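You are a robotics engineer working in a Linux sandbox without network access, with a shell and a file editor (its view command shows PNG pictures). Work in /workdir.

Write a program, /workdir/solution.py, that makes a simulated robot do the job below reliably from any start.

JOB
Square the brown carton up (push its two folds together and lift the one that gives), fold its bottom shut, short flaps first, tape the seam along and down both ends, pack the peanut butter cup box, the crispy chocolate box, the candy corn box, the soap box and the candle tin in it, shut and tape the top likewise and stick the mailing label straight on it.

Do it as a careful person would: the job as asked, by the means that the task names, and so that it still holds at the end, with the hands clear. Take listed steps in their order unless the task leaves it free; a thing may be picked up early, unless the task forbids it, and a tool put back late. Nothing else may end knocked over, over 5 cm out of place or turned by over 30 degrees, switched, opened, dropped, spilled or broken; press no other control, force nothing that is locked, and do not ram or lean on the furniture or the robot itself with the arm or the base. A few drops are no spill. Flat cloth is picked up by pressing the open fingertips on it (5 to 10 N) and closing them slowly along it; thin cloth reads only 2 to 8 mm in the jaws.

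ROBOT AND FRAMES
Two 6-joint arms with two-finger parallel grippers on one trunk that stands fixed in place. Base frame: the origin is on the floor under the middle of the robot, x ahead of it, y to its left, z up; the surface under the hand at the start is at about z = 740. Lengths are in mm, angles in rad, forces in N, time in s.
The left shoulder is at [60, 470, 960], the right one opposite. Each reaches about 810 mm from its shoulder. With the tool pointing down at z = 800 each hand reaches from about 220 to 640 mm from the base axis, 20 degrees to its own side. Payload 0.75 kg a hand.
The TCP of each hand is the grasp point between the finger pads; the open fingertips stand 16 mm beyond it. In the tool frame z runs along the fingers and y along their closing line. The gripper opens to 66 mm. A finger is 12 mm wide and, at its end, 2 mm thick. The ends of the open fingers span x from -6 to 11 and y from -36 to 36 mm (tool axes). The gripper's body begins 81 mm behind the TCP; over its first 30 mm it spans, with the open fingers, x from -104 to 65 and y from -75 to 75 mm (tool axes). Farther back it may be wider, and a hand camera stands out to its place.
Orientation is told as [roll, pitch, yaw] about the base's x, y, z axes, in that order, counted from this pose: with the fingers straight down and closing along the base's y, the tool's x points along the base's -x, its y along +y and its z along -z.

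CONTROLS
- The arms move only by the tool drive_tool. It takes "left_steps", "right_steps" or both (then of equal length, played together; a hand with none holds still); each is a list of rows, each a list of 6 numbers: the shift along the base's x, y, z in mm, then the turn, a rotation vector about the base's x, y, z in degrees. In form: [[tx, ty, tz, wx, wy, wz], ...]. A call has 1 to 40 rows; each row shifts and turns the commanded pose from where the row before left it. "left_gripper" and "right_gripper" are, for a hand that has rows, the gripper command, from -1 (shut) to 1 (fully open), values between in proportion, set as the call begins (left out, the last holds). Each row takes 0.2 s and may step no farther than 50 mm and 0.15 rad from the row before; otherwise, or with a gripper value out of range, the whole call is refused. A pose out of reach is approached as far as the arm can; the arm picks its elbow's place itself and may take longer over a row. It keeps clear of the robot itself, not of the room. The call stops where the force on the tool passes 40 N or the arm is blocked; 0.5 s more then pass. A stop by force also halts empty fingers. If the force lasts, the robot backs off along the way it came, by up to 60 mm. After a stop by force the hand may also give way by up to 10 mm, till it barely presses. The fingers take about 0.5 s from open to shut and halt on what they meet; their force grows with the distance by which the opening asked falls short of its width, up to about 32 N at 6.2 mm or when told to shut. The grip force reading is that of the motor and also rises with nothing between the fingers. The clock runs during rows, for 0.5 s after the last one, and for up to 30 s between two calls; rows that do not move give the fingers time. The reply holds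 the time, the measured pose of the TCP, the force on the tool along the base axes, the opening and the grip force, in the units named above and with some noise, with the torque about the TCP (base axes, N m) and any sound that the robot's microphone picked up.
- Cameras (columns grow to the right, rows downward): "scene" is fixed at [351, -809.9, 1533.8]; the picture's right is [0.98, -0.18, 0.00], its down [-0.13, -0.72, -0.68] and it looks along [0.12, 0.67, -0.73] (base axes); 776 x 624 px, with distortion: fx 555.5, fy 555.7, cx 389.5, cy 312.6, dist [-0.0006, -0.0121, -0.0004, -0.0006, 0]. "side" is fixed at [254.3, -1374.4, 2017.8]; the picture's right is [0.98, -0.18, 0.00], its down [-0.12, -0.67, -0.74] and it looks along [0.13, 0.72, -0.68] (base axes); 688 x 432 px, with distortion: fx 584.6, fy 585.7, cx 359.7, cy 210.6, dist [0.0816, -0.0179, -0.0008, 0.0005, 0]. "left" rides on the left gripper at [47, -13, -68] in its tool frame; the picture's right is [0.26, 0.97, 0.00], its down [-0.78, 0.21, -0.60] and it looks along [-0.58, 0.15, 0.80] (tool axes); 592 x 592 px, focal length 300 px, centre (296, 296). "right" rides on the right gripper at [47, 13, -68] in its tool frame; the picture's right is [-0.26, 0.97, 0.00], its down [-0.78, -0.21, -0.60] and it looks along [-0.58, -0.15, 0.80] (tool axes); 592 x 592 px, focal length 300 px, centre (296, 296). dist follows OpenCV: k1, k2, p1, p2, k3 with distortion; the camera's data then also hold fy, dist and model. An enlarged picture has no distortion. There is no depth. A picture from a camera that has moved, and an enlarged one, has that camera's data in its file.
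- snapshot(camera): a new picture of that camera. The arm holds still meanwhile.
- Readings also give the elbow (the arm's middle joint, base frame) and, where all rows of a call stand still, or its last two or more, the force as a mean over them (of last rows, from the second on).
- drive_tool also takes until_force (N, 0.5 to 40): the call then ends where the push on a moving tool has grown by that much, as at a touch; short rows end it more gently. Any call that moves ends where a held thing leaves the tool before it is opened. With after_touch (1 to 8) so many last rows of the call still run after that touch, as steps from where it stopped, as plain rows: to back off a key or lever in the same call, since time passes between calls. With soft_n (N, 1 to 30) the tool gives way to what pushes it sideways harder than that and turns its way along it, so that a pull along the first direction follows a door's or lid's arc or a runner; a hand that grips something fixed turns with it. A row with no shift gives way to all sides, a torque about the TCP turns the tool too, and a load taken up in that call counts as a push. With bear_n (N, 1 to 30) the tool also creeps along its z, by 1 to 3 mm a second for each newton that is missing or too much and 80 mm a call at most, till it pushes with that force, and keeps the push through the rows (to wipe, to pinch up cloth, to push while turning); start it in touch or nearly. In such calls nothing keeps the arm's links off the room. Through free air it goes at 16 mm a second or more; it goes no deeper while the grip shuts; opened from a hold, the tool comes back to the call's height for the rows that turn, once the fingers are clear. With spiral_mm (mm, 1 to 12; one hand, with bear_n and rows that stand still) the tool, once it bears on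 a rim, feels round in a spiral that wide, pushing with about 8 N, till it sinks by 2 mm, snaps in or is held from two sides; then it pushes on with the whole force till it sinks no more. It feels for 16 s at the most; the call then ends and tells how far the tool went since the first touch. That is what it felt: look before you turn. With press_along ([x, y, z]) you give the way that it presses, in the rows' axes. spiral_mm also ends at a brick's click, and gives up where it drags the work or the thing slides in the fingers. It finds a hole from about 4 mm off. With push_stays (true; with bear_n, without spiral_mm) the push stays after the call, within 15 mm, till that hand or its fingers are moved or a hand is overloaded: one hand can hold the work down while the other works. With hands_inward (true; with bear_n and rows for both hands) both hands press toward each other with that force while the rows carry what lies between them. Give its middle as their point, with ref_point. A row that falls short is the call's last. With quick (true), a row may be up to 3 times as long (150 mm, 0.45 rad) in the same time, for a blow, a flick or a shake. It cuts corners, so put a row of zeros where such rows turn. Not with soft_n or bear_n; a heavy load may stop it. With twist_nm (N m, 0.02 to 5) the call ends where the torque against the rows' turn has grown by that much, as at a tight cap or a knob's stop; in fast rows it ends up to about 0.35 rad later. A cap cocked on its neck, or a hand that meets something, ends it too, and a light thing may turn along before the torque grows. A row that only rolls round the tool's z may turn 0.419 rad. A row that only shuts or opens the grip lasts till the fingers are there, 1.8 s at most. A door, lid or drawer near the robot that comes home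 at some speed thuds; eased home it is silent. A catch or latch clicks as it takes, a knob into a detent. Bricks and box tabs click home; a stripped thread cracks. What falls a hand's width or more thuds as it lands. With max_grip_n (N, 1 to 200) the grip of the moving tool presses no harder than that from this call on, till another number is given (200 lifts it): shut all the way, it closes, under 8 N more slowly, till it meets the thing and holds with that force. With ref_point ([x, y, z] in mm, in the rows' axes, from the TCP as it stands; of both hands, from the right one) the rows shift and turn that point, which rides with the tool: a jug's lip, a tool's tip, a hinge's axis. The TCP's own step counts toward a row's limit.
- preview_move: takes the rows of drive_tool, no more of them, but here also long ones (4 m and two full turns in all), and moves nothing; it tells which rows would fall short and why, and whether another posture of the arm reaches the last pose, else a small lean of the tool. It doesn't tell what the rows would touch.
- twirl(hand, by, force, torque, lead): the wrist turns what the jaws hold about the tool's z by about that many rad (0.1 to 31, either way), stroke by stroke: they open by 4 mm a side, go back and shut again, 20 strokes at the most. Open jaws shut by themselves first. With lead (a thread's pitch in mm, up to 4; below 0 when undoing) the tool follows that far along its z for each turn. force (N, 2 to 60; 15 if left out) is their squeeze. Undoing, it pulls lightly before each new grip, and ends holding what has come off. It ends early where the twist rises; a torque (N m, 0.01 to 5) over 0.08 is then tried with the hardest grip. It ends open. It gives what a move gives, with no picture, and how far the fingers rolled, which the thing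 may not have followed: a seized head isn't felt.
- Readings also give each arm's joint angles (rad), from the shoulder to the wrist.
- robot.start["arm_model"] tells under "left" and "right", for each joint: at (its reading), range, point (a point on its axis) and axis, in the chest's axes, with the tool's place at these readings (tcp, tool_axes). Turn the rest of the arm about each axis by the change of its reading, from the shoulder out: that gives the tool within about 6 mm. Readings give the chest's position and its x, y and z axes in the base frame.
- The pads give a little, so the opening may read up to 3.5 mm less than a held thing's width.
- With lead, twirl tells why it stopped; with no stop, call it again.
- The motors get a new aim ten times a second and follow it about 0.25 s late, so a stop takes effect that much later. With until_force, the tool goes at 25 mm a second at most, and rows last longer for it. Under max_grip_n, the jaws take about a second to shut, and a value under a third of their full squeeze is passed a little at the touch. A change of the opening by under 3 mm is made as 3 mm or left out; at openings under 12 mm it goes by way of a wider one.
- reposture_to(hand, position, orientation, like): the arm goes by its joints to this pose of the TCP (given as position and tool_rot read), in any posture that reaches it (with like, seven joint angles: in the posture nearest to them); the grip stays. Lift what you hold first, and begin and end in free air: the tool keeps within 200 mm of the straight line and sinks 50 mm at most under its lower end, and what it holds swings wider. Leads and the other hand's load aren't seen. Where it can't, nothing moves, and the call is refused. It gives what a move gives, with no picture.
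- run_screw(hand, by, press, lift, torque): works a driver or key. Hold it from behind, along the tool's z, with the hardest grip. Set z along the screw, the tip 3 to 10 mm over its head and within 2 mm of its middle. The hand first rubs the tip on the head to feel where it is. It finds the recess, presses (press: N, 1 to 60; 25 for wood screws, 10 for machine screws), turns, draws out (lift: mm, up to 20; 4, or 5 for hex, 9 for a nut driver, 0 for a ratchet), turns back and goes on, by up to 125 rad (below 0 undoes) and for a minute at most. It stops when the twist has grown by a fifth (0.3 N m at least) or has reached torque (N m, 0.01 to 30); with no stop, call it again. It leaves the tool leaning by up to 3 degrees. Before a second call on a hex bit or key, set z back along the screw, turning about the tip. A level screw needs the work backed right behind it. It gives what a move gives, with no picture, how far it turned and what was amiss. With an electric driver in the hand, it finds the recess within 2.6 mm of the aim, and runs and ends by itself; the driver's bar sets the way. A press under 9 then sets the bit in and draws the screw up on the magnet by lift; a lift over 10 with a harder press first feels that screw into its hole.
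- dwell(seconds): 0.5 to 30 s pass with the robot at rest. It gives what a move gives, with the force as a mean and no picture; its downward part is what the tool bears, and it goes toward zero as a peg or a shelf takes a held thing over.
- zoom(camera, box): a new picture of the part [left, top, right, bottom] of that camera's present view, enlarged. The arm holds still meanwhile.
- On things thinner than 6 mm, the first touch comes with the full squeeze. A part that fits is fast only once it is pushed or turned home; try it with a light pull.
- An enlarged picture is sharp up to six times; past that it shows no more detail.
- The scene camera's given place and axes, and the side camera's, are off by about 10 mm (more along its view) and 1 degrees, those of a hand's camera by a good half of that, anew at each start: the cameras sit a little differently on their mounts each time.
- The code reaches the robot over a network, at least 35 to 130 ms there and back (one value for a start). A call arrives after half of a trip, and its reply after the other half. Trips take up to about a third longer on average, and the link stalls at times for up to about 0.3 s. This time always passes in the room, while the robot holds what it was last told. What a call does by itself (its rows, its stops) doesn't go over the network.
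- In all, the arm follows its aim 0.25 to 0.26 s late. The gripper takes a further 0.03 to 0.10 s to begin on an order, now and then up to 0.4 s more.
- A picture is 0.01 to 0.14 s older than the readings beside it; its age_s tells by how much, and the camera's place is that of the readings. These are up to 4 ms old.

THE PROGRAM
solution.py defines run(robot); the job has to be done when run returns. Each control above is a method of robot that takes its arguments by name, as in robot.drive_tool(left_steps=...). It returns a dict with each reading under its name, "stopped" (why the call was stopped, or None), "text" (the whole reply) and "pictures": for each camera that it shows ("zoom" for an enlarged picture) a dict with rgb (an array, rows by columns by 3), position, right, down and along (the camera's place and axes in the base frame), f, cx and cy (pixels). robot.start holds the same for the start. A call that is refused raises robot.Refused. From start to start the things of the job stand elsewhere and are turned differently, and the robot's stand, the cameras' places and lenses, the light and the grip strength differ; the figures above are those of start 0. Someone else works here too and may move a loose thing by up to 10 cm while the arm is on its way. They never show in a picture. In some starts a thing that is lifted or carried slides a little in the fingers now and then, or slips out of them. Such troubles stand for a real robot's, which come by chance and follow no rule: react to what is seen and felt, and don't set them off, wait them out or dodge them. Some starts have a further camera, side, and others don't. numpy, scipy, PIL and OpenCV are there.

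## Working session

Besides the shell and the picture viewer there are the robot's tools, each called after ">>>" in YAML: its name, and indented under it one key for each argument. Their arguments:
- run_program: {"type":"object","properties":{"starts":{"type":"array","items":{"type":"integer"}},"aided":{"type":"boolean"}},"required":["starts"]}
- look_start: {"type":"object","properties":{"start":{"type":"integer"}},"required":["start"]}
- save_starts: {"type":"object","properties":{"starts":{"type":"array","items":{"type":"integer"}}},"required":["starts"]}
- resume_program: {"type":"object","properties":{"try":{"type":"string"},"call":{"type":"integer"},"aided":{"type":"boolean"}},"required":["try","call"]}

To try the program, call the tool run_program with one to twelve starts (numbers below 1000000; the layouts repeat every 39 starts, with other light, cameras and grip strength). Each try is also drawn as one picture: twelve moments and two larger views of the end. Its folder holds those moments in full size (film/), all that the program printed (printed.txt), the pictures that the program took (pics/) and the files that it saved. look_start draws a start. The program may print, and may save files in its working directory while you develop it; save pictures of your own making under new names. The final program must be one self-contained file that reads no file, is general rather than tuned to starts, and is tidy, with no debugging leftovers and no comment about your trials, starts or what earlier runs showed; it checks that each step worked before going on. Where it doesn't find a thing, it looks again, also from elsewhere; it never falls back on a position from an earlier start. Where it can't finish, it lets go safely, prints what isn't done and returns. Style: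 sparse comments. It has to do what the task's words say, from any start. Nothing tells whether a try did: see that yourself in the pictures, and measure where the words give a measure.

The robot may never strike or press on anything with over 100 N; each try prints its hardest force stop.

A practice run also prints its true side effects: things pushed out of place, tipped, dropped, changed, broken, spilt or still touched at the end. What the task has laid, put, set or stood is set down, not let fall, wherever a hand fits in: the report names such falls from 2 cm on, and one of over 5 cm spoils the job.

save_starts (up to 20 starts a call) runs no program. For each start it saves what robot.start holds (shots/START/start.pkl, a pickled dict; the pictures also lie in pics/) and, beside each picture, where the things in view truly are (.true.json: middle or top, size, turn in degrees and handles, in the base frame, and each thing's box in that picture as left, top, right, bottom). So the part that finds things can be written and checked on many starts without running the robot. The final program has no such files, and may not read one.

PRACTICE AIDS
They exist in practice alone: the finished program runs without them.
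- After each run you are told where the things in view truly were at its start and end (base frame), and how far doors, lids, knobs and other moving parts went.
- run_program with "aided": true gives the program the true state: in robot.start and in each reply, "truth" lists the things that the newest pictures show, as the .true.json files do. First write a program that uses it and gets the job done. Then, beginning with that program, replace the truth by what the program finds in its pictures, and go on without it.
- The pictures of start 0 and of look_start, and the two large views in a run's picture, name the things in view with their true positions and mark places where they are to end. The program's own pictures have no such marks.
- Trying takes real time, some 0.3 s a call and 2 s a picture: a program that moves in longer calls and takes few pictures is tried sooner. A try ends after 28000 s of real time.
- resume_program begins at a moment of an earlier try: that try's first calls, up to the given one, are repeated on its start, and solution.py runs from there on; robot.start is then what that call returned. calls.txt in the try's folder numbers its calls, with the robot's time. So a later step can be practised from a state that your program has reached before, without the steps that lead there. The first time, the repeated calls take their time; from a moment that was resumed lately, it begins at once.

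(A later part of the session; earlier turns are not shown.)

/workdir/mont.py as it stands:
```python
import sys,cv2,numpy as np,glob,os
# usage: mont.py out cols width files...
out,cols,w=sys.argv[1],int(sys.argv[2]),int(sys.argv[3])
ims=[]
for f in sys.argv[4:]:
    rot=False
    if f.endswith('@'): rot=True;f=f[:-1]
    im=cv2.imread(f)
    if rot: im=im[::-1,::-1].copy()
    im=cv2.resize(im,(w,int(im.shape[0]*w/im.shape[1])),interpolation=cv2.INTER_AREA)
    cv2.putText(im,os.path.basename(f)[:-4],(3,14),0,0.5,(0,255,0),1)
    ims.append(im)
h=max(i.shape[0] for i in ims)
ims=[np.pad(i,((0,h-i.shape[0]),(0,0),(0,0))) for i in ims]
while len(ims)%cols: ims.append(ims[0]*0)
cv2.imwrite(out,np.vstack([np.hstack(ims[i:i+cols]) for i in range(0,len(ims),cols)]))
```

```bash
cd /workdir; cat dev/kin.py dev/bot.py
```

```text
import numpy as np
from scipy.spatial.transform import Rotation as Rot

R0 = np.diag([-1.0, 1.0, -1.0])
X, Y, Z = np.eye(3)
SHOULDER = {'left': np.array([60.0, 470.0, 960.0]), 'right': np.array([60.0, -470.0, 960.0])}
LO = np.array([-3.054, -1.815, 0.035, -3.054, -1.833, -3.054])
HI = np.array([3.054, 1.222, 3.107, 3.054, 2.199, 3.054])

def vec(*a): return np.array(a, float)
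def unit(v): return np.asarray(v, float) / np.linalg.norm(v)
def rot(axis, deg): return Rot.from_rotvec(unit(axis) * np.radians(deg)).as_matrix()
def rotv(v): return Rot.from_rotvec(v).as_matrix()
def logr(R): return Rot.from_matrix(R).as_rotvec()
def from_rpy(rpy): return Rot.from_euler('xyz', rpy).as_matrix() @ R0
def to_rpy(R): return Rot.from_matrix(R @ R0.T).as_euler('xyz')
def aim(z, y=None, x=None):
    z = unit(z)
    if y is not None:
        y = unit(np.asarray(y, float) - z * np.dot(y, z)); x = np.cross(y, z)
    else:
        x = unit(np.asarray(x, float) - z * np.dot(x, z)); y = np.cross(z, x)
    return np.column_stack([x, y, z])
def Rz(a): c, s = np.cos(a), np.sin(a); return np.array([[c, -s, 0], [s, c, 0], [0, 0, 1.]])
def Ry(a): c, s = np.cos(a), np.sin(a); return np.array([[c, 0, s], [0, 1., 0], [-s, 0, c]])
def Rx(a): c, s = np.cos(a), np.sin(a); return np.array([[1., 0, 0], [0, c, -s], [0, s, c]])
SIGN = {'right': np.array([1, 1, 1, 1, 1, 1.]), 'left': np.array([-1, 1, 1, -1, 1, -1.])}
def chain(hand, q):
    q = np.asarray(q, float) * SIGN[hand]
    s = SHOULDER[hand]
    A = Rz(q[0]); B = A @ Ry(q[1]); e = s + B @ vec(60, 0, 300)
    C = B @ Ry(q[2]); w = e + C @ vec(0, 0, 300)
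    D = C @ Rz(q[3]); E = D @ Ry(q[4]); F = E @ Rz(q[5])
    axes = np.array([Z, A[:, 1], A[:, 1], C[:, 2], D[:, 1], E[:, 2]]) * SIGN[hand][:, None]
    return w + 200 * F[:, 2], F, np.array([s, s, e, w, w, w]), axes
def fk(hand, q): return chain(hand, q)[:2]
def ik(hand, p, R, near=None):
    w = np.asarray(p) - 200 * R[:, 2] - SHOULDER[hand]
    q1 = np.arctan2(w[1], w[0]); r = np.hypot(w[0], w[1]); d = np.hypot(r, w[2])
    L1, L2, off = np.hypot(60, 300), 300., np.arctan2(60, 300)
    if d > L1 + L2 - 0.5 or d < 60: return None
    a = np.arccos((L1**2 + d*d - L2**2) / (2*L1*d)); b = np.arccos((L2**2 + d*d - L1**2) / (2*L2*d))
    t = np.arctan2(r, w[2]); q2 = t - a - off; q3 = t + b - q2
    M = (Rz(q1) @ Ry(q2 + q3)).T @ R
    out = []
    for sg in (1, -1):
        q5 = sg * np.arccos(np.clip(M[2, 2], -1, 1))
        q = vec(q1, q2, q3, np.arctan2(sg*M[1, 2], sg*M[0, 2]), q5, np.arctan2(sg*M[2, 1], -sg*M[2, 0])) * SIGN[hand]
        out.append(q)
    if near is None: return out[0]
    for q in out:
        for j in (3, 5): q[j] += 2*np.pi*np.round((near[j]-q[j])/2/np.pi)
    return min(out, key=lambda q: np.abs(q - near).sum())
def margin(q): return -1 if q is None else float(min((q - LO).min(), (HI - q).min()))
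import sys, time, pickle, os, hashlib
import numpy as np, cv2
from scipy.optimize import least_squares
from kin import *
np.set_printoptions(precision=1, suppress=True, linewidth=220)
HANDS = ('left', 'right')
SIDE = {'left': 1, 'right': -1}
LOG = open('log.txt', 'a')
def log(*a): print(*a, file=LOG, flush=True)
MOUNT_R = {h: Rot.from_matrix([[0.2561*s, -0.7757, -0.5768], [0.9666, 0.2055*s, 0.1528*s], [0, -0.5967, 0.8025]]).as_matrix() for h, s in SIDE.items()}
MOUNT_T = {h: vec(47.55, -12.6*s, -67.77) for h, s in SIDE.items()}

FRICTION = vec(3, 11.5, 7, 4, 6, 5) / 1000
BLIND = np.zeros((0, 3))
STIFFNESS = vec(43, 265, 227, 10.4, 37.1, 10.4) * 1000
def push(pose): return pose[2] if len(pose) > 2 else np.zeros(3)
def give(h, q, F, at):
    p, R, P, A = chain(h, q)
    return np.cross(A, p + R @ at - P) @ F / STIFFNESS

class View:
    def __init__(s, pic):
        s.rgb = pic['rgb']; s.C = np.array(pic['position'], float)
        s.R = Rot.from_matrix(np.column_stack([pic['right'], pic['down'], pic['along']])).as_matrix()
        s.f = vec(pic['f'], pic.get('fy', pic['f'])); s.c = vec(pic['cx'], pic['cy']) - 0.5
    def project(s, P):
        c = (np.asarray(P) - s.C) @ s.R
        return c[..., :2] / np.maximum(c[..., 2:], 1e-3) * s.f + s.c
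    def local(s, uv):
        d = (np.asarray(uv, float) - s.c) / s.f
        d = np.concatenate([d, np.ones(d.shape[:-1] + (1,))], -1)
        return d / np.linalg.norm(d, axis=-1, keepdims=True)
    def on_plane(s, uv, z):
        d = s.local(uv) @ s.R.T
        return s.C + d * ((z - s.C[2]) / d[..., 2:])

def hand_camera(h, q, cal):
    p, R = fk(h, q + cal[:6])
    return p + R @ (MOUNT_T[h] + cal[6:9]), R @ rotv(cal[9:]) @ MOUNT_R[h]


TIP = vec(4, 0, 16)
def tip(p, R, F=np.zeros(3), at=TIP): return (np.asarray(p, float) - R @ at, R, np.asarray(F, float))

class Bot:
    watch = ['C']
    def __init__(s, robot, run=None, call=0):
        s.robot = robot; s.r = robot.start; s.n = 0
        s.cal = {h: np.zeros(12) for h in HANDS}
        s.raw = {h: s.raw_pose(h) for h in HANDS}
        s.cmd = dict(s.raw); s.mem = {}
        if run:
            s.n, s.cal, s.raw, s.cmd, s.mem = pickle.load(open(f'/workdir/runs/{run}/st/{call}', 'rb'))
            s.status('resumed')
        os.makedirs('st', exist_ok=True)
    def save(s):
        for h in HANDS: s.mem['q' + h] = s.q(h)
        if 'time' in s.r: pickle.dump((s.n, s.cal, s.raw, s.cmd, s.mem), open(f'st/{s.n}', 'wb'))
    def raw_pose(s, h): return np.array(s.r[h + '_position']), from_rpy(s.r[h + '_tool_rot'])
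    def q(s, h): return np.delete(np.array(s.r[h + '_joint angles']), 2)
    def pose(s, h): return fk(h, s.q(h) + s.cal[h][:6])
    def force(s, h): return np.array(s.r[h + '_force'])
    def resync(s, h):
        s.raw[h] = s.raw_pose(h); s.cmd[h] = s.pose(h); s.mem.pop('lead' + h, None)
    def error(s, h):
        p, R = s.pose(h); at = s.mem.get('point' + h, TIP)
        return s.cmd[h][0] + s.cmd[h][1] @ at - p - R @ at, logr(s.cmd[h][1] @ R.T)
    def settle(s, *hands, tol=2.0, track=np.eye(3)):
        for i in range(4):
            bad = [h for h in hands if np.linalg.norm(np.reshape(track, (-1, 3)) @ s.error(h)[0]) > tol or (i == 0 and np.linalg.norm(s.error(h)[1]) > 0.02)]
            if not bad: break
            s.send({h: [s.cmd[h]] for h in bad}, track=track)
    def send(s, paths, track=np.eye(3), **kw):
        args = {}; ends = {}; expect = {}
        for h, path in paths.items():
            rows = []; p0, Ra = s.raw[h]; q = ik(h, *s.cmd[h][:2], s.q(h)); at = s.mem.get('point' + h, TIP)
            now = s.q(h) + s.cal[h][:6]; lead = s.mem.get('lead' + h, np.zeros(6))
            for pose in path:
                p, R = pose[:2]
                q = ik(h, p, R, q)
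                if margin(q) < 0: raise RuntimeError(f'{h} cannot reach {p} {R[:,2]} {q}')
                moves = np.abs(q - now) > 0.002
                lead = np.where(moves, FRICTION * np.sign(q - now), lead); now = np.where(moves, q, now)
                extra = give(h, q, push(pose), at)
                if s.mem.get('load' + h): extra += give(h, q, s.mem['load' + h][0] * Z, s.mem['load' + h][1])
                p, R = fk(h, q + extra + lead - s.cal[h][:6])
                row = np.r_[(p - p0).round(1), np.degrees(logr(R @ Ra.T)).round(2)]
                row /= max(1, np.linalg.norm(row[:3]) / 49.5, np.linalg.norm(row[3:]) / 8.5)
                rows.append(row.tolist()); p0, Ra = p0 + row[:3], rotv(np.radians(row[3:])) @ Ra
            args[h + '_steps'] = rows; ends[h] = (p0, Ra); s.mem['lead' + h] = lead
        s.r = s.robot.drive_tool(**args, **kw); s.n += 1
        for h, path in paths.items():
            s.cmd[h] = path[-1]; s.raw[h] = ends[h]
            A = np.reshape(track[h] if isinstance(track, dict) else track, (-1, 3)); dp, dr = s.error(h)
            turn = rotv(-0.6 * dr * (len(A) == 3)); arm = ends[h][1] @ s.mem.get('point' + h, TIP)
            s.raw[h] = (ends[h][0] - 0.7 * A.T @ (A @ dp) + arm - turn @ arm, turn @ ends[h][1])
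        if s.r['stopped']:
            log('STOP', s.n, s.r['stopped'])
            for h in paths: s.resync(h)
        for k in s.r:
            if 'sound' in k or 'hear' in k or 'micro' in k: log('SOUND', s.n, k, s.r[k])
        s.save()
        return s.r
    def follow(s, speed=28, turn=0.1, **tg):
        kw = {k: tg.pop(k) for k in list(tg) if k not in HANDS}
        paths = {h: [] for h in tg}; last = {h: s.cmd[h] for h in tg}
        for i in range(len(next(iter(tg.values())))):
            n = 1
            for h in tg:
                p, R = tg[h][i][:2]
                n = max(n, np.linalg.norm(push(tg[h][i]) - push(last[h])) / 1.5)
                n = max(n, np.linalg.norm(p - last[h][0]) / speed, np.linalg.norm(logr(R @ last[h][1].T)) / turn)
            n = int(np.ceil(n - 1e-6))
            for h in tg:
                p, R = tg[h][i][:2]; p0, Ra = last[h][:2]; w = logr(R @ Ra.T); F0, F = push(last[h]), push(tg[h][i])
                paths[h] += [(p0 + (p - p0) * t, rotv(w * t) @ Ra, F0 + (F - F0) * t) for t in np.arange(1, n + 1) / n]; last[h] = (p, R, F)
        for i in range(0, len(paths[h]), 40):
            s.send({h: v[i:i + 40] for h, v in paths.items()}, **kw)
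            if s.r['stopped']: break
        return s.r['stopped']
    def swing(s, **tg):
        kw = {k: tg.pop(k) for k in list(tg) if k not in HANDS}
        q0 = {h: ik(h, *s.cmd[h][:2], s.q(h)) for h in tg}
        q1 = {h: ik(h, *tg[h][:2], kw.pop('like', None)) for h in tg}
        n = int(max(np.abs(q1[h] - q0[h]).max() for h in tg) / 0.08) + 1
        return s.follow(**{h: [fk(h, q0[h] + (q1[h] - q0[h]) * t) for t in np.arange(1, n + 1) / n] for h in tg}, **{'speed': 40, 'turn': 0.13, **kw})
    def tip(s, h):
        p, R = s.pose(h); return p + R @ TIP
    def go(s, **tg): return s.follow(**{k: [v] if k in HANDS else v for k, v in tg.items()})
    def shift(s, h, d, **kw): return s.go(**{h: (s.cmd[h][0] + d, s.cmd[h][1])}, **kw)
    def grip(s, h, v, n=1, **kw): s.send({h: [s.cmd[h]] * n}, track=BLIND, **{h + '_gripper': v}, **kw)
    def grips(s, v, n=2, **kw): s.send({h: [s.cmd[h]] * n for h in HANDS}, track=BLIND, left_gripper=v, right_gripper=v, **kw)
    def wait(s, t): s.r = s.robot.dwell(seconds=t); s.n += 1; s.save()
    def look(s, h):
        r = s.robot.snapshot(camera=h); s.n += 1
        s.truth = r.get('truth')
        v = View(r['pictures'][h]); R = v.R @ MOUNT_R[h].T
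        v.hand, v.q = h, ik(h, v.C - R @ MOUNT_T[h], R, s.q(h))
        v.C, v.R = hand_camera(h, v.q, s.cal[h])
        return v
    def status(s, tag=''):
        t = f'[{s.n}] {tag} t={s.r["time"]}'
        for h in HANDS:
            p, R = s.pose(h)
            t += f' | {h[0]} {p + R @ TIP} e{-s.error(h)[0]} r{np.degrees(np.linalg.norm(s.error(h)[1])):.1f} F{s.force(h)} o{s.r[h + "_opening"]}'
        log(t)
    def peek(s, tag='', cam='scene', at=(430, 0, 830), r=330, show=True):
        v = View(s.mem['cams'][cam]); c = v.project(vec(*at)); k = r * v.f[0] / np.linalg.norm(vec(*at) - v.C)
        H, W = s.mem['cams'][cam]['shape'][:2]
        box = [int(max(0, c[0] - k)), int(max(0, c[1] - k * .8)), int(min(W, c[0] + k)), int(min(H, c[1] + k * .8))]
        r = s.robot.zoom(camera=cam, box=box); s.n += 1
        s.mem['k'] = s.mem.get('k', 0) + 1
        cv2.imwrite(f'p{s.n:03d}_{tag}.png', r['pictures']['zoom']['rgb'][:, :, ::-1])
        s.truth = r.get('truth')
        if show and s.truth: s.show()
    def show(s):
        o = []
        for t in s.truth:
            n = t['name'].replace('brown carton', 'C').replace(' flap', '').replace('bottom', 'B').replace('top', 'T')
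            if 'now' in t: o.append(f"{n[2:]}={t['now']:.0f}")
            elif n in s.watch: o.append(f"{n} {t['centre']} y{t['yaw']} t{t['tilt']}")
        log('     ', ', '.join(sorted(o)))
    def tr(s, cam='scene'):
        r = s.robot.snapshot(camera=cam); s.n += 1; s.truth = r.get('truth'); s.show()
    def thing(s, name): return next((t for t in s.truth if t['name'] == name), None)

def calibrate(b):
    b.mem['cams'] = {c: {**{k: v for k, v in p.items() if k != 'rgb'}, 'rgb': None, 'shape': p['rgb'].shape} for c, p in b.robot.start['pictures'].items()}
    views = []
    stations = [((400, 330, 1010), (0, 0, 0)), ((420, 400, 960), (-28, 12, -35)), ((430, 190, 970), (-25, -18, -10)),
                ((350, 260, 1050), (18, -10, -55)), ((470, 250, 950), (10, 15, 25)), ((400, 150, 1030), (-35, -5, -60))]
    for p, w in stations:
        b.go(**{h: (vec(*p) * (1, SIDE[h], 1), Rz(np.radians(w[2] * SIDE[h])) @ rotv(np.radians((w[0] * SIDE[h], w[1], 0))) @ R0) for h in HANDS}, speed=32, turn=0.12)
        views += [b.look(h) for h in HANDS]
    pickle.dump(views, open('calviews.pkl', 'wb'))
    b.cal = solve_calibration(views)
    for h in HANDS: b.cmd[h] = fk(h, ik(h, *b.raw[h], b.q(h)) + b.cal[h][:6])
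    for v in views: v.C, v.R = hand_camera(v.hand, v.q, b.cal[v.hand])
    return views

def solve_calibration(views):
    sift = cv2.SIFT_create(1200, contrastThreshold=0.02); feats = []
    for v in views:
        bright = np.median([u.rgb.max(2) for u in views if u.hand == v.hand], axis=0)
        mask = cv2.erode((bright > 0.5 * np.percentile(bright, 75)).astype(np.uint8), np.ones((11, 11)))
        k, d = sift.detectAndCompute(cv2.cvtColor(v.rgb, cv2.COLOR_RGB2GRAY), mask)
        feats.append((v.local([x.pt for x in k]), d))
    rows = []
    for i, (ra, da) in enumerate(feats):
        for j, (rb, db) in enumerate(feats[:i]):
            good = [m for m, n in cv2.BFMatcher().knnMatch(da, db, k=2) if m.distance < 0.7 * n.distance]
            rows += [np.r_[i, j, ra[m.queryIdx], rb[m.trainIdx]] for m in good]
    rows = np.array(rows)
    spread = np.tile(np.r_[np.radians([1.5, 0.5, 0.5, 3, 1.5, 1.5]), 3, 3, 3, np.radians([0.4] * 3)], 2)
    def unpack(x): return dict(zip(HANDS, (x * spread).reshape(2, 12)))
    def misfit(x):
        cal = unpack(x); cams = [hand_camera(v.hand, v.q, cal[v.hand]) for v in views]
        C, R = np.array([c[0] for c in cams]), np.array([c[1] for c in cams])
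        i, j = rows[:, 0].astype(int), rows[:, 1].astype(int)
        a, c = np.einsum('nij,nj->ni', R[i], rows[:, 2:5]), np.einsum('nij,nj->ni', R[j], rows[:, 5:])
        na, nc = np.cross(C[j] - C[i], a), np.cross(C[j] - C[i], c)
        return 300 * (na * c).sum(1) / np.sqrt((na ** 2 + nc ** 2).sum(1))
    x = np.zeros(24)
    for scale in (12, 6, 3, 1.5, 0.7, 0.4, 0.4):
        w = 1 / (1 + (misfit(x) / scale) ** 2) / scale / 2
        x = least_squares(lambda x: np.r_[misfit(x) * w, x], x, max_nfev=6).x
    e = np.abs(misfit(x)); log('calib', len(e), (e < 1).sum(), np.median(e[e < 1]).round(2))
    for h, c in unpack(x).items(): log(h, np.degrees(c[:6]).round(2), c[6:9], np.degrees(c[9:]).round(2))
    return unpack(x)
```

```bash
cd /workdir; cat dev/steps.py dev/ex.py; cat dev/mock.py; cat sh.sh last.sh
```

```text
from ex import *
rad=np.radians
def frame(yaw): return Rz(rad(yaw))
def square(b,c,yaw):
    F=frame(yaw); W=lambda x,y,z: vec(c[0],c[1],0)+F@vec(x,y,z)
    RL=F@aim(vec(0,-np.sin(0.7),-np.cos(0.7)),y=X)
    RR=lambda t: F@aim(vec(0,np.sin(rad(t)),-np.cos(rad(t))),y=-X)
    b.go(left=tip(W(0,216,800),RL),right=tip(W(0,-216,830),RR(12)))
    b.go(left=tip(W(0,214,756),RL),right=tip(W(0,-216,758),RR(12)),speed=12)
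    b.settle(*HANDS,tol=3)
    b.go(left=tip(W(0,212,742),RL),right=tip(W(0,-216,745),RR(12)),speed=5)
    b.go(left=tip(W(0,203,742),RL),right=tip(W(0,-190,745),RR(12)),speed=5); b.status('pushed')
    def arc(a0,a1,hinge=-35,step=4):
        P=[]
        for a in np.linspace(a0,a1,int(abs(a1-a0)/step)+1)[1:]:
            t=rad(a); r=158; off=np.interp(a,[0,30,60],[0,4,7])
            P.append(tip(W(0,hinge-r*np.cos(t)-off*np.sin(t),745+r*np.sin(t)-off*np.cos(t)),RR(np.interp(a,[0,10,45,135],[12,12,40,45]))))
        return P
    b.follow(right=arc(0,84)); b.status('84')
    hinge=-35
    top=lambda a,dz: tip(W(0,hinge+85-173*np.cos(rad(a)),744+173*np.sin(rad(a))+dz),RL)
    b.follow(left=[tip(W(0,250,790),RL),tip(W(0,250,950),RL),top(81,35)]); b.tr()
    b.go(left=top(81,-10),speed=8); b.status('top'); b.tr()
    A=np.linspace(81,135,13)[1:]
    b.shift('right',F@vec(0,-60,30)); b.tr()
    b.follow(left=[top(a,-10) for a in A]); b.status('135'); b.tr()
    b.grip('left',1,40); b.grip('left',1,15); b.tr()
    b.follow(left=[top(a,dz) for a,dz in zip(np.linspace(135,90,7),np.linspace(-10,-4,7))]); b.status('90'); b.tr()
    b.go(left=top(90,50)); b.tr()
def clamp(c,R,ax,k,half,tilt=30,at=(0,0,0),yaw=0,force=0):
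    """poses of both hands pressing on opposite walls; ax points from right to left hand"""
    out={}
    for h in HANDS:
        n=-SIDE[h]*(R@ax); y=SIDE[h]*(R@k); m=np.cross(y,n)
        t=rad(tilt)*(m@-Z)+rad(yaw)*(m@np.cross(Z,n))
        out[h]=tip(c+R@vec(*at)-n*half,aim(n*np.cos(t)+m*np.sin(t),y=y),n*force)
    return out
def both(P): return {h:[p[h] for p in P] for h in HANDS}
def carton(b):
    """true carton frame: x long (right->left wall), y front->back wall, z bottom->top"""
    T={t['name']:vec(*t['centre']) for t in b.truth if 'centre' in t}
    n='brown carton '
    return T
def short_arc(c,F,hz,a0,a1,step=8):
    P=[]
    for a in np.linspace(a0,a1,max(2,int(abs(a1-a0)/step)+1)):
        r=np.interp(a,[0,90,135],[55,55,55]); t=rad(a); tau=rad(np.interp(a,[0,70,120,150],[45,40,22,2])); o={}
        for h in HANDS:
            s=SIDE[h]; p=vec(0,s*(121.5-r*np.sin(t)+5*np.cos(t)),hz+r*np.cos(t)+3*np.sin(t))
            o[h]=tip(vec(*c[:2],0)+F@p,F@aim(vec(0,-s*np.sin(tau),-np.cos(tau)),y=s*X))
        P.append(o)
    return both(P)
def pinch(c,R,tau,at,out=0,half=121.5):
    """both hands on the short flaps. R columns: u (toward left hand), w (toward the pinched end), v"""
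    u,w,v=R.T; t=rad(tau); z=-w*np.cos(t)+v*np.sin(t)
    return {h:(c+SIDE[h]*half*u+at[0]*w+at[1]*v-out*z,aim(z,y=u),np.zeros(3)) for h in HANDS}
def axes(psi):
    F=frame(psi); return F@X,F@Y
def long_pinch(c,psi,z,tilt=25,out=0,along=40):
    n,t=axes(psi); o={}
    for h in HANDS:
        s=SIDE[h]; d=-s*t*np.sin(rad(tilt))-Z*np.cos(rad(tilt))
        o[h]=(vec(c[0],c[1],z)+s*(86.5*n+along*t)-out*d,aim(d,y=s*n))
    return o
def long_arc(c,psi,hz,a0,a1,step=8,sink=0,force=0):
    n,t=axes(psi); P=[]
    for a in np.linspace(a0,a1,max(2,int(abs(a1-a0)/step)+1)):
        r=55; A=rad(a); tau=rad(np.interp(a,[0,90],[50,40])); o={}
        for h in HANDS:
            s=SIDE[h]; p=vec(c[0],c[1],hz+r*np.cos(A)+4*np.sin(A)-sink)+s*n*(86.5-r*np.sin(A)+5*np.cos(A))+s*25*t
            o[h]=tip(p,aim(-s*n*np.sin(tau)-Z*np.cos(tau),y=-s*t),-Z*force)
        P.append(o)
    return both(P)
from bot import *
def gunpose(b,p,t,phi):
    Gv=np.column_stack([-Z,-t,np.cross(-Z,-t)]); G=rot(Gv[:,2],phi)@Gv
    o,Rt=b.mem['gun']; R=G@Rt.T
    return p-R@o,R
def roller(b):
    p,R=b.pose('right'); return p+R@b.mem['gun'][0]
def regun(b):
    """in-hand pose from truth, gun near vertical"""
    g=b.thing('black tape gun'); p,R=b.pose('right'); G=R@b.mem['gun'][1]
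    best=min(np.arange(-30,30,.25),key=lambda d:abs(np.degrees(np.arccos((G@rot(Y,d))[2,2]))-g['tilt']))
    G=G@rot(Y,best); ro=vec(*g['centre'])-G@vec(-141,50,0)
    log('regun',best,ro-roller(b)); b.mem['gun']=(R.T@(ro-p),R.T@G)
def hp(b,h,tag=''):
    v=b.look(h); cv2.imwrite(f'p{b.n:03d}_{h[0]}{tag}.png',v.rgb[:,:,::-1]); pickle.dump(v,open(f'view{b.n}.pkl','wb')); return v
"""dry run of solution.py: kinematics only"""
import sys,os,re,runpy,pickle; sys.path.insert(0,'/workdir/dev'); os.makedirs('/tmp/m',exist_ok=True); os.chdir('/tmp/m'); open('log.txt','w')
from bot import *
import bot
src=open('/workdir/solution.py').read(); m=re.search(r"Bot\(robot,'(\w+)',(\d+)\)",src)
st=pickle.load(open(f'/workdir/runs/{m[1]}/st/{m[2]}','rb'))
class Mock:
    def __init__(s):
        s.t=0; s.cmd=dict(st[2]); s.q={h:st[4].get('q'+h) for h in HANDS}
        for h in HANDS:
            if s.q[h] is None: s.q[h]=ik(h,*s.cmd[h])
        s.start=s.reply(); s.o={}
    def reply(s):
        r=dict(time=round(s.t,1),stopped=None,text='')
        for h in HANDS:
            p,R=s.cmd[h]; r.update({h+'_position':p,h+'_tool_rot':to_rpy(R),h+'_joint angles':np.insert(s.q[h],2,0),h+'_force':[0,0,0],h+'_ft_torque':[0,0,0],h+'_opening':22})
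        return r
    def drive_tool(s,**k):
        out=''
        for h in HANDS:
            Q=[s.q[h]]
            for r in k.get(h+'_steps',[]):
                assert np.linalg.norm(r[:3])<=50 and np.linalg.norm(r[3:])<=8.59,r
                p,R=s.cmd[h]; s.cmd[h]=(p+r[:3],rotv(np.radians(r[3:]))@R); s.q[h]=ik(h,*s.cmd[h],s.q[h]); Q.append(s.q[h]); n=len(Q)
            if len(Q)>1:
                Q=np.array(Q); d=np.abs(np.diff(Q,axis=0)).max(); mg=min(margin(q) for q in Q)
                if d>0.25 or mg<0.15 or '-v' in sys.argv: out+=f' {h} step {d:.2f} margin {mg:.2f} q {Q[-1].round(2).tolist()}'
        s.t+=n*.2+.5
        if out: print('  call',B.n+1,out)
        return s.reply()
    def dwell(s,seconds): s.t+=seconds; return s.reply()
    def reposture_to(s,hand,position,orientation,like):
        s.cmd[hand]=(vec(*position),from_rpy(orientation)); s.q[hand]=ik(hand,*s.cmd[hand],np.delete(like,2)); return s.reply()
def nop(s,*a,**k): s.n+=1; s.truth=None
Bot.peek=Bot.tr=nop
Bot.settle=lambda *a,**k:None
init=Bot.__init__
def i2(s,*a):
    global B; B=s; init(s,*a)
Bot.__init__=i2
import ex
def hp(b,*a,**k): b.n+=1
ex.hp=hp; ex.regun=lambda b:None
r=Mock(); runpy.run_path('/workdir/solution.py')['run'](r); print('mock ok',round(r.t))
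#!/bin/bash
# show last run: log + montage of peeks
D=$(/workdir/last.sh); echo $D; cut -c1-${W:-260} $D/log.txt | tail -${N:-60}; grep -v "^truly" $D/printed.txt | tail -8 | cut -c1-300
python3 -c "import cv2,numpy;cv2.imwrite(\"/workdir/v/a.png\",numpy.zeros((8,8,3)))" 2>/dev/null; F=$(ls $D/p[0-9]*.png 2>/dev/null); [ -n "$F" ] && python3 /workdir/mont.py /workdir/v/a.png ${1:-4} ${2:-400} $F
#!/bin/bash
ls -d /workdir/runs/* | sort -t/ -k4 -n | tail -${1:-1} | head -1
```

```bash
cd /workdir; ls runs; ls start0 start0/pics; cat runs/028_start16/log.txt | cut -c1-250; cat runs/015_start16/log.txt | cut -c1-250; cat dev/off.py dev/lay.py
```

```text
003_start0
004_start0
005_start24
006_start24
007_start16
007_start24
008_start16
009_start16
010_start16
011_start16
012_start16
013_start16
014_start16
015_start16
016_start16
017_start16
018_start16
019_start16
020_start16
021_start16
022_start16
023_start16
024_start16
025_start16
026_start16
027_start16
028_start16
start0:
pics

start0/pics:
000_left.json
000_left.png
000_right.json
000_right.png
000_scene.json
000_scene.png
000_side.json
000_side.png
[118] resumed t=297.6 | l [ 377.   202.  1061.4] e[ 2.6 -0.4 -1.7] r0.3 F[ 0.7  0.7 -2.6] o23.5 | r [ 373.1 -189.4 1065.7] e[1.4 0.9 2.6] r0.4 F[-1.  -0.4 -2.8] o23.5
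[119] pre t=299.6 | l [ 469.1   58.8 1014.4] e[ -0.3  -1.  -10.2] r1.9 F[-5.9  4.6 -3. ] o33.5 | r [ 289.6  -45.4 1025. ] e[-3.   0.4  0.4] r2.0 F[-3.  -5.  -1.9] o33.5
[121] pre t=301.3 | l [ 470.5   59.8 1024.5] e[ 1.1 -0.1 -0.1] r0.2 F[ 8.8 -6.3  2.5] o33.5 | r [ 293.5  -45.7 1024.8] e[0.9 0.1 0.2] r0.5 F[3.3 4.3 1.1] o33.5
[122] in t=303.0 | l [468.1  43.3 986.9] e[-0.7  2.5  3.1] r0.6 F[ 0.5 -1.4  2.4] o33.5 | r [294.5 -28.4 983.4] e[ 1.3 -1.6 -0.4] r0.6 F[0.1 1.1 3. ] o33.5
[123] shut t=304.0 | l [467.8  42.2 986.1] e[-1.   1.4  2.3] r0.3 F[-6.4  4.5 -0.3] o2.5 | r [292.9 -27.2 983.3] e[-0.4 -0.4 -0.5] r0.5 F[-2.7 -3.7  0.9] o2.5
[124] yawed t=308.3 | l [418.2  71.7 984.7] e[-3.2 -1.6  1.9] r1.7 F[ 0.6 -1.4  7.4] o2.5 | r [ 399.  -114.4  985.7] e[ 0.4 -1.   2.8] r1.2 F[3.8 3.6 1.2] o2.5
[126] out t=310.4 | l [ 401.3   83.3 1021.6] e[-3.6  0.5 -0. ] r2.1 F[ 0.5 -0.3 -1.9] o33.5 | r [ 416.  -123.9 1021.5] e[ 0.9 -1.  -0.1] r2.2 F[-6.8 -5.  -2.9] o33.2
      C [363.0, -98.0, 876.0] y-30.0 t90, back B=1, back wall=90, front B=-0, front T=2, left B=100, left wall=90, right B=100, right wall=90
[128]  t=314.6 | l [ 448.    94.1 1039.3] e[1.4 0.7 2.3] r1.8 F[-7.   3.  -2.4] o66.0 | r [ 373.  -132.7 1039.5] e[-0.4  0.7  2.5] r1.3 F[2.5 2.8 1.3] o66.0
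[129]  t=315.7 | l [443.   87.  981.8] e[-1.1 -2.1 -0.2] r0.7 F[ 1.1 -0.5  1.2] o66.0 | r [ 374.5 -130.2  983.2] e[-1.4 -1.2  1.2] r1.0 F[0.4 0.  3.2] o66.0
[131]  t=317.4 | l [443.4  89.  981.6] e[-0.7 -0.  -0.4] r0.3 F[ 7.6 -3.   1.2] o66.0 | r [ 375.5 -129.2  980.7] e[-0.4 -0.2 -1.3] r0.5 F[-1.2  0.6  1.9] o66.0
[132] 45 t=319.4 | l [438.5  60.5 971.8] e[24.6 23.7  3.1] r2.9 F[-2.1 10.1  2.7] o66.0 | r [408.9 -83.5 965.8] e[ 2.8 -6.7 -2.9] r0.8 F[-5.8 -8.3  2.9] o65.8
      C [373.0, -86.0, 876.0] y-27.0 t90, back B=23, back wall=92, front B=28, front T=0, left B=100, left wall=88, right B=100, right wall=88
[134] 90 t=321.5 | l [399.4  13.3 937.5] e[-4.7 -6.4  6.5] r1.5 F[2.1 0.4 4.2] o65.8 | r [418.2 -61.1 933.3] e[ 2.3 -1.3  2.3] r1.2 F[-2.6 -5.   6. ] o65.8
      C [371.0, -90.0, 876.0] y-25.0 t90, back B=86, back wall=92, front B=86, front T=2, left B=100, left wall=88, right B=100, right wall=88
[136] sink t=322.9 | l [397.9  13.  934.4] e[-6.2 -6.8  9.4] r1.3 F[ 3.5 -0.9  5.4] o65.5 | r [419.5 -58.9 931.4] e[3.6 0.9 6.4] r1.7 F[ 2.1 -1.6  7.9] o65.8
      C [372.0, -88.0, 876.0] y-25.0 t90, back B=90, back wall=92, front B=90, front T=0, left B=100, left wall=88, right B=100, right wall=88
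[139] 30 t=338.0 | l [413.   41.2 978.2] e[-7.1 -6.2  1.5] r0.5 F[ 4.  -3.6 -0.6] o66.0 | r [395.5 -82.  974.9] e[-4.4  5.3 -1.8] r0.1 F[ 4.9  3.3 -0.3] o66.0
      C [368.0, -87.0, 876.0] y-26.0 t90, back B=53, back wall=92, front B=54, front T=0, left B=100, left wall=88, right B=100, right wall=88
[19] resumed t=23.4 | l [376.6 327.9 979.9] e[ 0.9 -2.1 -4.2] F[ 4.8 -0.9  0.8] o66.0 | r [ 376.6 -326.5  987.7] e[0.8 3.3 3.7] F[3.1 1.2 0.7] o66.0
[24] down t=30.4 | l [376.  328.9 979.5] e[ 0.2 -1.1 -4.5] F[ 3.5 -1.6  1. ] o66.0 | r [ 419.1 -342.8  756.1] e[ 1.3  0.2 -0.1] F[-1.6 -1.8  1. ] o66.0
[25] grip t=32.4 | l [376.2 329.3 979.5] e[ 0.4 -0.8 -4.5] F[ 2. -1.  1.] o66.0 | r [ 419.3 -341.6  756.6] e[1.4 1.4 0.4] F[-1.9 -0.7 -0.1] o21.8
[27] lift t=35.7 | l [375.6 329.5 979.7] e[-0.2 -0.5 -4.4] F[ 2.1 -1.1  0.5] o66.0 | r [ 411.2 -341.1  870.5] e[-6.   2.  -5.6] F[ 0.3 -0.2 -6.7] o21.8
      C [439.0, 75.0, 742.0] y-90.0 t0, back B=0, back wall=178, black tape gun [453.0, -326.0, 882.0] y0.0 t10, right B=-0, right T=-0, right wall=2
[33] vert t=46.9 | l [376.  330.1 980.7] e[ 0.1  0.1 -3.3] F[ 2.2 -1.2  1.2] o66.0 | r [ 578.9 -170.9 1010.9] e[-0.1  0.2  1.1] F[ 6.7  3.8 -6.3] o21.8
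      C [439.0, 75.0, 742.0] y-90.0 t0, back T=0, back wall=178, black tape gun [587.0, -194.0, 969.0] y59.0 t98, left B=0, left wall=2, right T=-0, right wall=2
[36] hold t=53.4 | l [433.2 124.3 758.4] e[ 3.2 -5.2 16.3] F[-9.9 11.7 29.2] o66.0 | r [ 578.  -171.2 1011. ] e[-1.1 -0.1  1.2] F[ 5.1  2.7 -6. ] o21.8
[37]  t=55.1 | l [433.9 123.5 759.2] e[ 3.9 -6.  17. ] F[-9.1  9.7 28. ] o66.0 | r [ 580.7 -174.1  967.1] e[ 1.4 -2.8  7.1] F[ 0.8 -0.2 -2.2] o21.8
[38] press t=57.1 | l [433.5 123.8 758.1] e[ 3.6 -5.7 16. ] F[-9.8  8.7 27.4] o66.0 | r [ 580.5 -174.7  950.1] e[ 1.1 -3.4 10.1] F[ 0.8  0.3 -1.1] o21.8
      C [449.0, 66.0, 742.0] y-90.0 t0, back T=0, black tape gun [588.0, -197.0, 908.0] y55.0 t99, front B=0, front T=0, left B=0, left T=0, left wall=2, right T=-0
[40] roll30 t=59.2 | l [434.2 123.2 758.7] e[ 4.2 -6.2 16.6] F[-9.1  9.3 27.6] o66.0 | r [ 556.9 -159.9  950.4] e[ 3.6 -3.5 10.3] F[ 5.9  1.4 -1.5] o21.8
      C [449.0, 65.0, 742.0] y-90.0 t0, back T=0, black tape gun [564.0, -182.0, 908.0] y56.0 t99, front B=0, front T=-0, left B=0, left T=0, left wall=2, right T=-0
[42] roll60 t=61.2 | l [434.3 123.6 757.8] e[ 4.3 -5.9 15.7] F[-9.   8.6 27.9] o66.0 | r [ 529.6 -144.3  949.5] e[ 2.3 -2.8  9.5] F[ 5.7  2.4 -1.6] o21.8
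      C [450.0, 65.0, 742.0] y-90.0 t0, back T=0, black tape gun [538.0, -167.0, 908.0] y56.0 t99, front B=0, front T=-0, left B=0, left T=0, left wall=2, right T=-0
[44] roll100 t=63.7 | l [434.3 122.3 758.4] e[ 4.2 -7.1 16.2] F[-7.7  7.4 26.8] o66.0 | r [ 495.  -125.6  949.8] e[ 2.3 -4.  10. ] F[ 4.6  1.6 -1.9] o21.8
      C [450.0, 65.0, 742.0] y-90.0 t0, back wall=178, black tape gun [502.0, -149.0, 908.0] y54.0 t98, front B=0, front T=-0, left B=0, left T=0, left wall=2, right wall=2
[46] roll140 t=66.1 | l [434.6 122.1 758.7] e[ 4.5 -7.4 16.5] F[-8.8  8.  26.2] o66.0 | r [ 462.1 -106.2  950.7] e[ 4.  -4.4 10.9] F[ 5.4  3.  -2.3] o21.8
      C [450.0, 65.0, 742.0] y-90.0 t0, back wall=178, black tape gun [469.0, -129.0, 908.0] y54.0 t98, front B=0, front T=-0, left B=0, left T=0, left wall=2, right wall=2
import sys,os; sys.path.insert(0,'/workdir/dev'); os.makedirs('/tmp/o',exist_ok=True); os.chdir('/tmp/o')
from bot import *
import glob,json
def loadcal(D):
    views=pickle.load(open(D+'/calviews.pkl','rb'));cal=solve_calibration(views)
    for v in views: v.C,v.R=hand_camera(v.hand,v.q,cal[v.hand])
    return views,cal
def ortho(v,z,x0,x1,y0,y1,k=1.0,grid=50):
    xs=np.arange(x0,x1,1/k);ys=np.arange(y1,y0,-1/k);Xg,Yg=np.meshgrid(xs,ys)
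    uv=v.project(np.dstack([Xg,Yg,np.full_like(Xg,z)])).astype(np.float32)
    im=cv2.remap(v.rgb[:,:,::-1].copy(),uv[...,0],uv[...,1],cv2.INTER_CUBIC)
    if grid:
      for x in range(int(np.ceil(x0/grid))*grid,int(x1),grid):
        for y in range(int(np.ceil(y0/grid))*grid,int(y1),grid): cv2.circle(im,(int((x-x0)*k),int((y1-y)*k)),1,(0,255,0),-1)
        cv2.putText(im,str(x),(int((x-x0)*k)-10,10),0,0.35,(0,255,0),1)
      for y in range(int(np.ceil(y0/grid))*grid,int(y1),grid): cv2.putText(im,str(y),(0,int((y1-y)*k)+4),0,0.35,(0,255,0),1)
    return im
import sys; sys.path.insert(0,'/workdir/dev')
import json,numpy as np,cv2
from kin import *
def things(s):
    th={}
    for c in ['scene','left','right','side']:
        try: d=json.load(open(f'/workdir/shots/{s}/pics/000_{c}.true.json'))
        except: continue
        for t in d['things']: th[t['name']]=t
    return th
def rect(c,w,h,yaw):
    R=Rz(np.radians(yaw))[:2,:2]; return np.array([c[:2]+R@vec(a*w/2,b*h/2) for a,b in((1,1),(-1,1),(-1,-1),(1,-1))])
def layout(s):
    th=things(s);L={}
    c=th['brown carton'];L['yaw']=c['yaw']+90;R=Rz(np.radians(L['yaw']));L['c']=vec(*c['centre'])+R@vec(0,-85,0)
    l=th['mailing label'];L['tyaw']=l['yaw']+90;Rt=Rz(np.radians(L['tyaw']));L['label']=vec(*l['centre'])
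    L['roller']=L['label']+Rt@vec(135,93,-46)
    L['treats']=[th[n] for n in('peanut butter cup box','crispy chocolate box','candy corn box','soap box','candle tin')]
    t=th['candle tin'];L['byaw']=t['yaw'];L['board']=vec(*t['centre'])+Rz(np.radians(t['yaw']))@vec(-9.5,128,0)
    return L
if __name__=='__main__':
    ims=[]
    for s in range(39):
        L=layout(s);im=np.full((150,270,3),255,np.uint8);P=lambda p:np.array([(680-np.asarray(p)[...,1])/5,(860-np.asarray(p)[...,0])/5]).T.astype(np.int32)
        Rt=Rz(np.radians(L['tyaw']))
        cv2.fillPoly(im,[P(rect(L['label']+Rt@vec(-5,74,0),330,280,L['tyaw']))],(200,200,200))
        cv2.fillPoly(im,[P(rect(L['board'],200,320,L['byaw']))],(200,230,230))
        cv2.polylines(im,[P(rect(L['c'],274,410,L['yaw']))],1,(0,80,160))
        cv2.polylines(im,[P(rect(L['c'],101,410,L['yaw']))],1,(0,80,160))
        roll=L['roller']+Rt@vec(-109,58,0)
        cv2.circle(im,tuple(P(roll)),11,(0,128,255),-1);cv2.line(im,tuple(P(L['roller']+Rt@vec(-167,33,0))),tuple(P(L['roller']+Rt@vec(-294,33,0))),0,4)
        cv2.fillPoly(im,[P(rect(L['label']+Rt@vec(26,0,0),118,120,L['tyaw']))],(90,90,90))
        for t in L['treats']: cv2.fillPoly(im,[P(rect(vec(*t['centre']),*t['size'][:2],t['yaw']))],(0,160,0))
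        for y in(470,-470): cv2.circle(im,tuple(P(vec(60,y))),118,(255,150,150),1)
        cv2.putText(im,str(s),(2,12),0,0.45,(0,0,255));ims.append(im)
        R=Rz(np.radians(L['yaw']));fr=L['c']+R@vec(0,-205,0);fl=L['c']+R@vec(0,205,0)
        dt=min(-cv2.pointPolygonTest(rect(vec(*t['centre']),*t['size'][:2],t['yaw']).astype(np.float32),tuple(fl[:2]),True) for t in L['treats'])
        db=-cv2.pointPolygonTest(rect(L['board'],200,320,L['byaw']).astype(np.float32),tuple(fl[:2]),True)
        dk=-cv2.pointPolygonTest(rect(L['label']+Rt@vec(-5,74,0),330,280,L['tyaw']).astype(np.float32),tuple(fr[:2]),True)
        print(s,'roll %.0f tb %.0f treat %.0f brd %.0f;'%(np.linalg.norm((fr-roll)[:2])-54,dk,dt,db),end=' ')
    ims+=[ims[0]*0]*3
    cv2.imwrite('/workdir/v/a.png',np.vstack([np.hstack(ims[i:i+7]) for i in range(0,42,7)]))
```

View /workdir/start0/pics/000_scene.png

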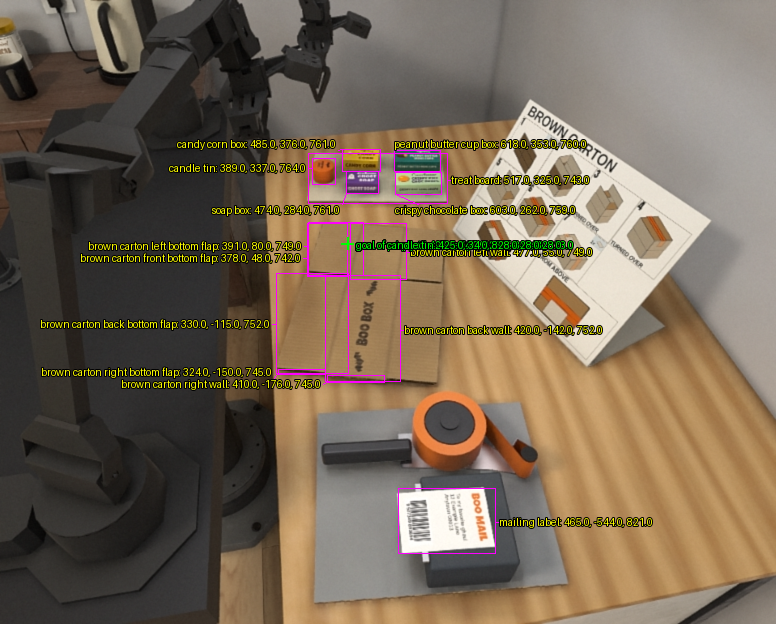

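```bash
cd /workdir; ls runs/015_start16 runs/015_start16/pics runs/028_start16 runs/014_start16; cat runs/015_start16/solution.py 2>/dev/null; head -50 runs/015_start16/calls.txt | cut -c1-200
```

```text
runs/014_start16:
calls.txt
film
film.png
log.txt
p024_h.png
p028_h.png
p031_h.png
p031_lift.png
p034_h.png
p034_vert.png
p036_vert.png
pics
printed.txt
solution.py
st

runs/015_start16:
calls.txt
film
film.png
log.txt
p025_h.png
p028_lift.png
p034_vert.png
p039_press.png
p041_r30.png
p043_r60.png
p045_r100.png
p047_r140.png
pics
printed.txt
solution.py
st

runs/015_start16/pics:
032_right.json
032_right.png
035_zoom.json
035_zoom.png
042_zoom.json
042_zoom.png
049_zoom.json
049_zoom.png
051_zoom.json
051_zoom.png
053_zoom.json
053_zoom.png
056_zoom.json
056_zoom.png
058_zoom.json
058_zoom.png

runs/028_start16:
calls.txt
film
film.png
log.txt
p133_45.png
p135_90.png
p140_30.png
pics
printed.txt
solution.py
st
import sys; sys.path.insert(0,'/workdir/dev')
from bot import *
def run(robot):
    b=Bot(robot,'007_start16',19); b.watch=['black tape gun','C']
    roller=vec(599,-376,775)
    Rg=rot(Y,-31)@R0
    g=roller+vec(-186,33,-3)
    b.go(right=(g-Rg[:,2]*90,Rg)); b.settle('right')
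    b.go(right=(g,Rg),speed=12); b.settle('right'); b.status('down')
    b.grip('right',-1,5); b.status('grip')
    cv2.imwrite(f'p{b.n:03d}_h.png',b.look('right').rgb[:,:,::-1])
    p,R=b.pose('right'); b.mem['gun']=(R.T@(roller-p),R.T)
    b.shift('right',vec(0,0,120),speed=10); b.status('lift'); b.peek('lift',at=(480,-330,850),r=250)
    def gun(p,t,phi):
        Gv=np.column_stack([-Z,-t,np.cross(-Z,-t)]); G=rot(Gv[:,2],phi)@Gv
        o,Rt=b.mem['gun']; R=G@Rt.T
        return p-R@o,R
    t=vec(-np.sin(1.05),np.cos(1.05),0)
    A=vec(540,-170,0)
    print(gun(A+800*Z,t,0),gun(A+800*Z,t,30))
    b.go(right=gun(A+830*Z,t,0),speed=15,turn=0.07); b.settle('right'); b.status('vert'); b.peek('vert',at=(520,-150,900),r=250)
    Rl=aim(vec(0.3,-0.5,-1),y=X)
    b.go(left=tip(vec(430,130,800),Rl)); b.go(left=tip(vec(430,130,742),Rl),speed=8); b.status('hold')
    b.go(right=gun(A+780*Z,t,0),speed=10); b.status(); b.go(right=gun(A+760*Z,t,0),speed=3); b.status('press'); b.peek('press',at=(520,-150,820),r=150)
    for s in (30,60,100,140):
        b.go(right=gun(A+760*Z+t*s,t,0),speed=5); b.status(f'roll{s}'); b.peek(f'r{s}',at=(490,-140,800),r=150)
1 2.4 s drive_tool
2 2.6 s snapshot
3 2.8 s snapshot
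4 4.7 s drive_tool
5 4.8 s snapshot
6 4.9 s snapshot
7 6.8 s drive_tool
8 6.9 s snapshot
9 7.1 s snapshot
10 9.3 s drive_tool
11 9.5 s snapshot
12 9.7 s snapshot
13 12.5 s drive_tool
14 12.7 s snapshot
15 12.8 s snapshot
16 16.0 s drive_tool
17 16.1 s snapshot
18 16.3 s snapshot
19 23.4 s drive_tool
20 25.4 s drive_tool
21 26.4 s drive_tool
22 28.7 s drive_tool
23 29.5 s drive_tool
24 30.4 s drive_tool
25 32.4 s drive_tool
26 32.6 s snapshot
27 35.7 s drive_tool
28 35.8 s zoom
29 43.5 s drive_tool
30 44.4 s drive_tool
31 45.2 s drive_tool
32 46.1 s drive_tool
33 46.9 s drive_tool
34 47.1 s zoom
35 51.1 s drive_tool
36 53.4 s drive_tool
37 55.1 s drive_tool
38 57.1 s drive_tool
39 57.2 s zoom
40 59.2 s drive_tool
41 59.3 s zoom
42 61.2 s drive_tool
43 61.4 s zoom
44 63.7 s drive_tool
45 63.8 s zoom
46 66.1 s drive_tool
47 66.3 s zoom
```

```bash
cd /workdir; python3 mont.py v/a.png 3 520 runs/015_start16/p025_h.png runs/015_start16/p028_lift.png runs/015_start16/p034_vert.png runs/015_start16/p039_press.png runs/015_start16/p047_r140.png runs/028_start16/p140_30.png
```

```text
(no output)
```

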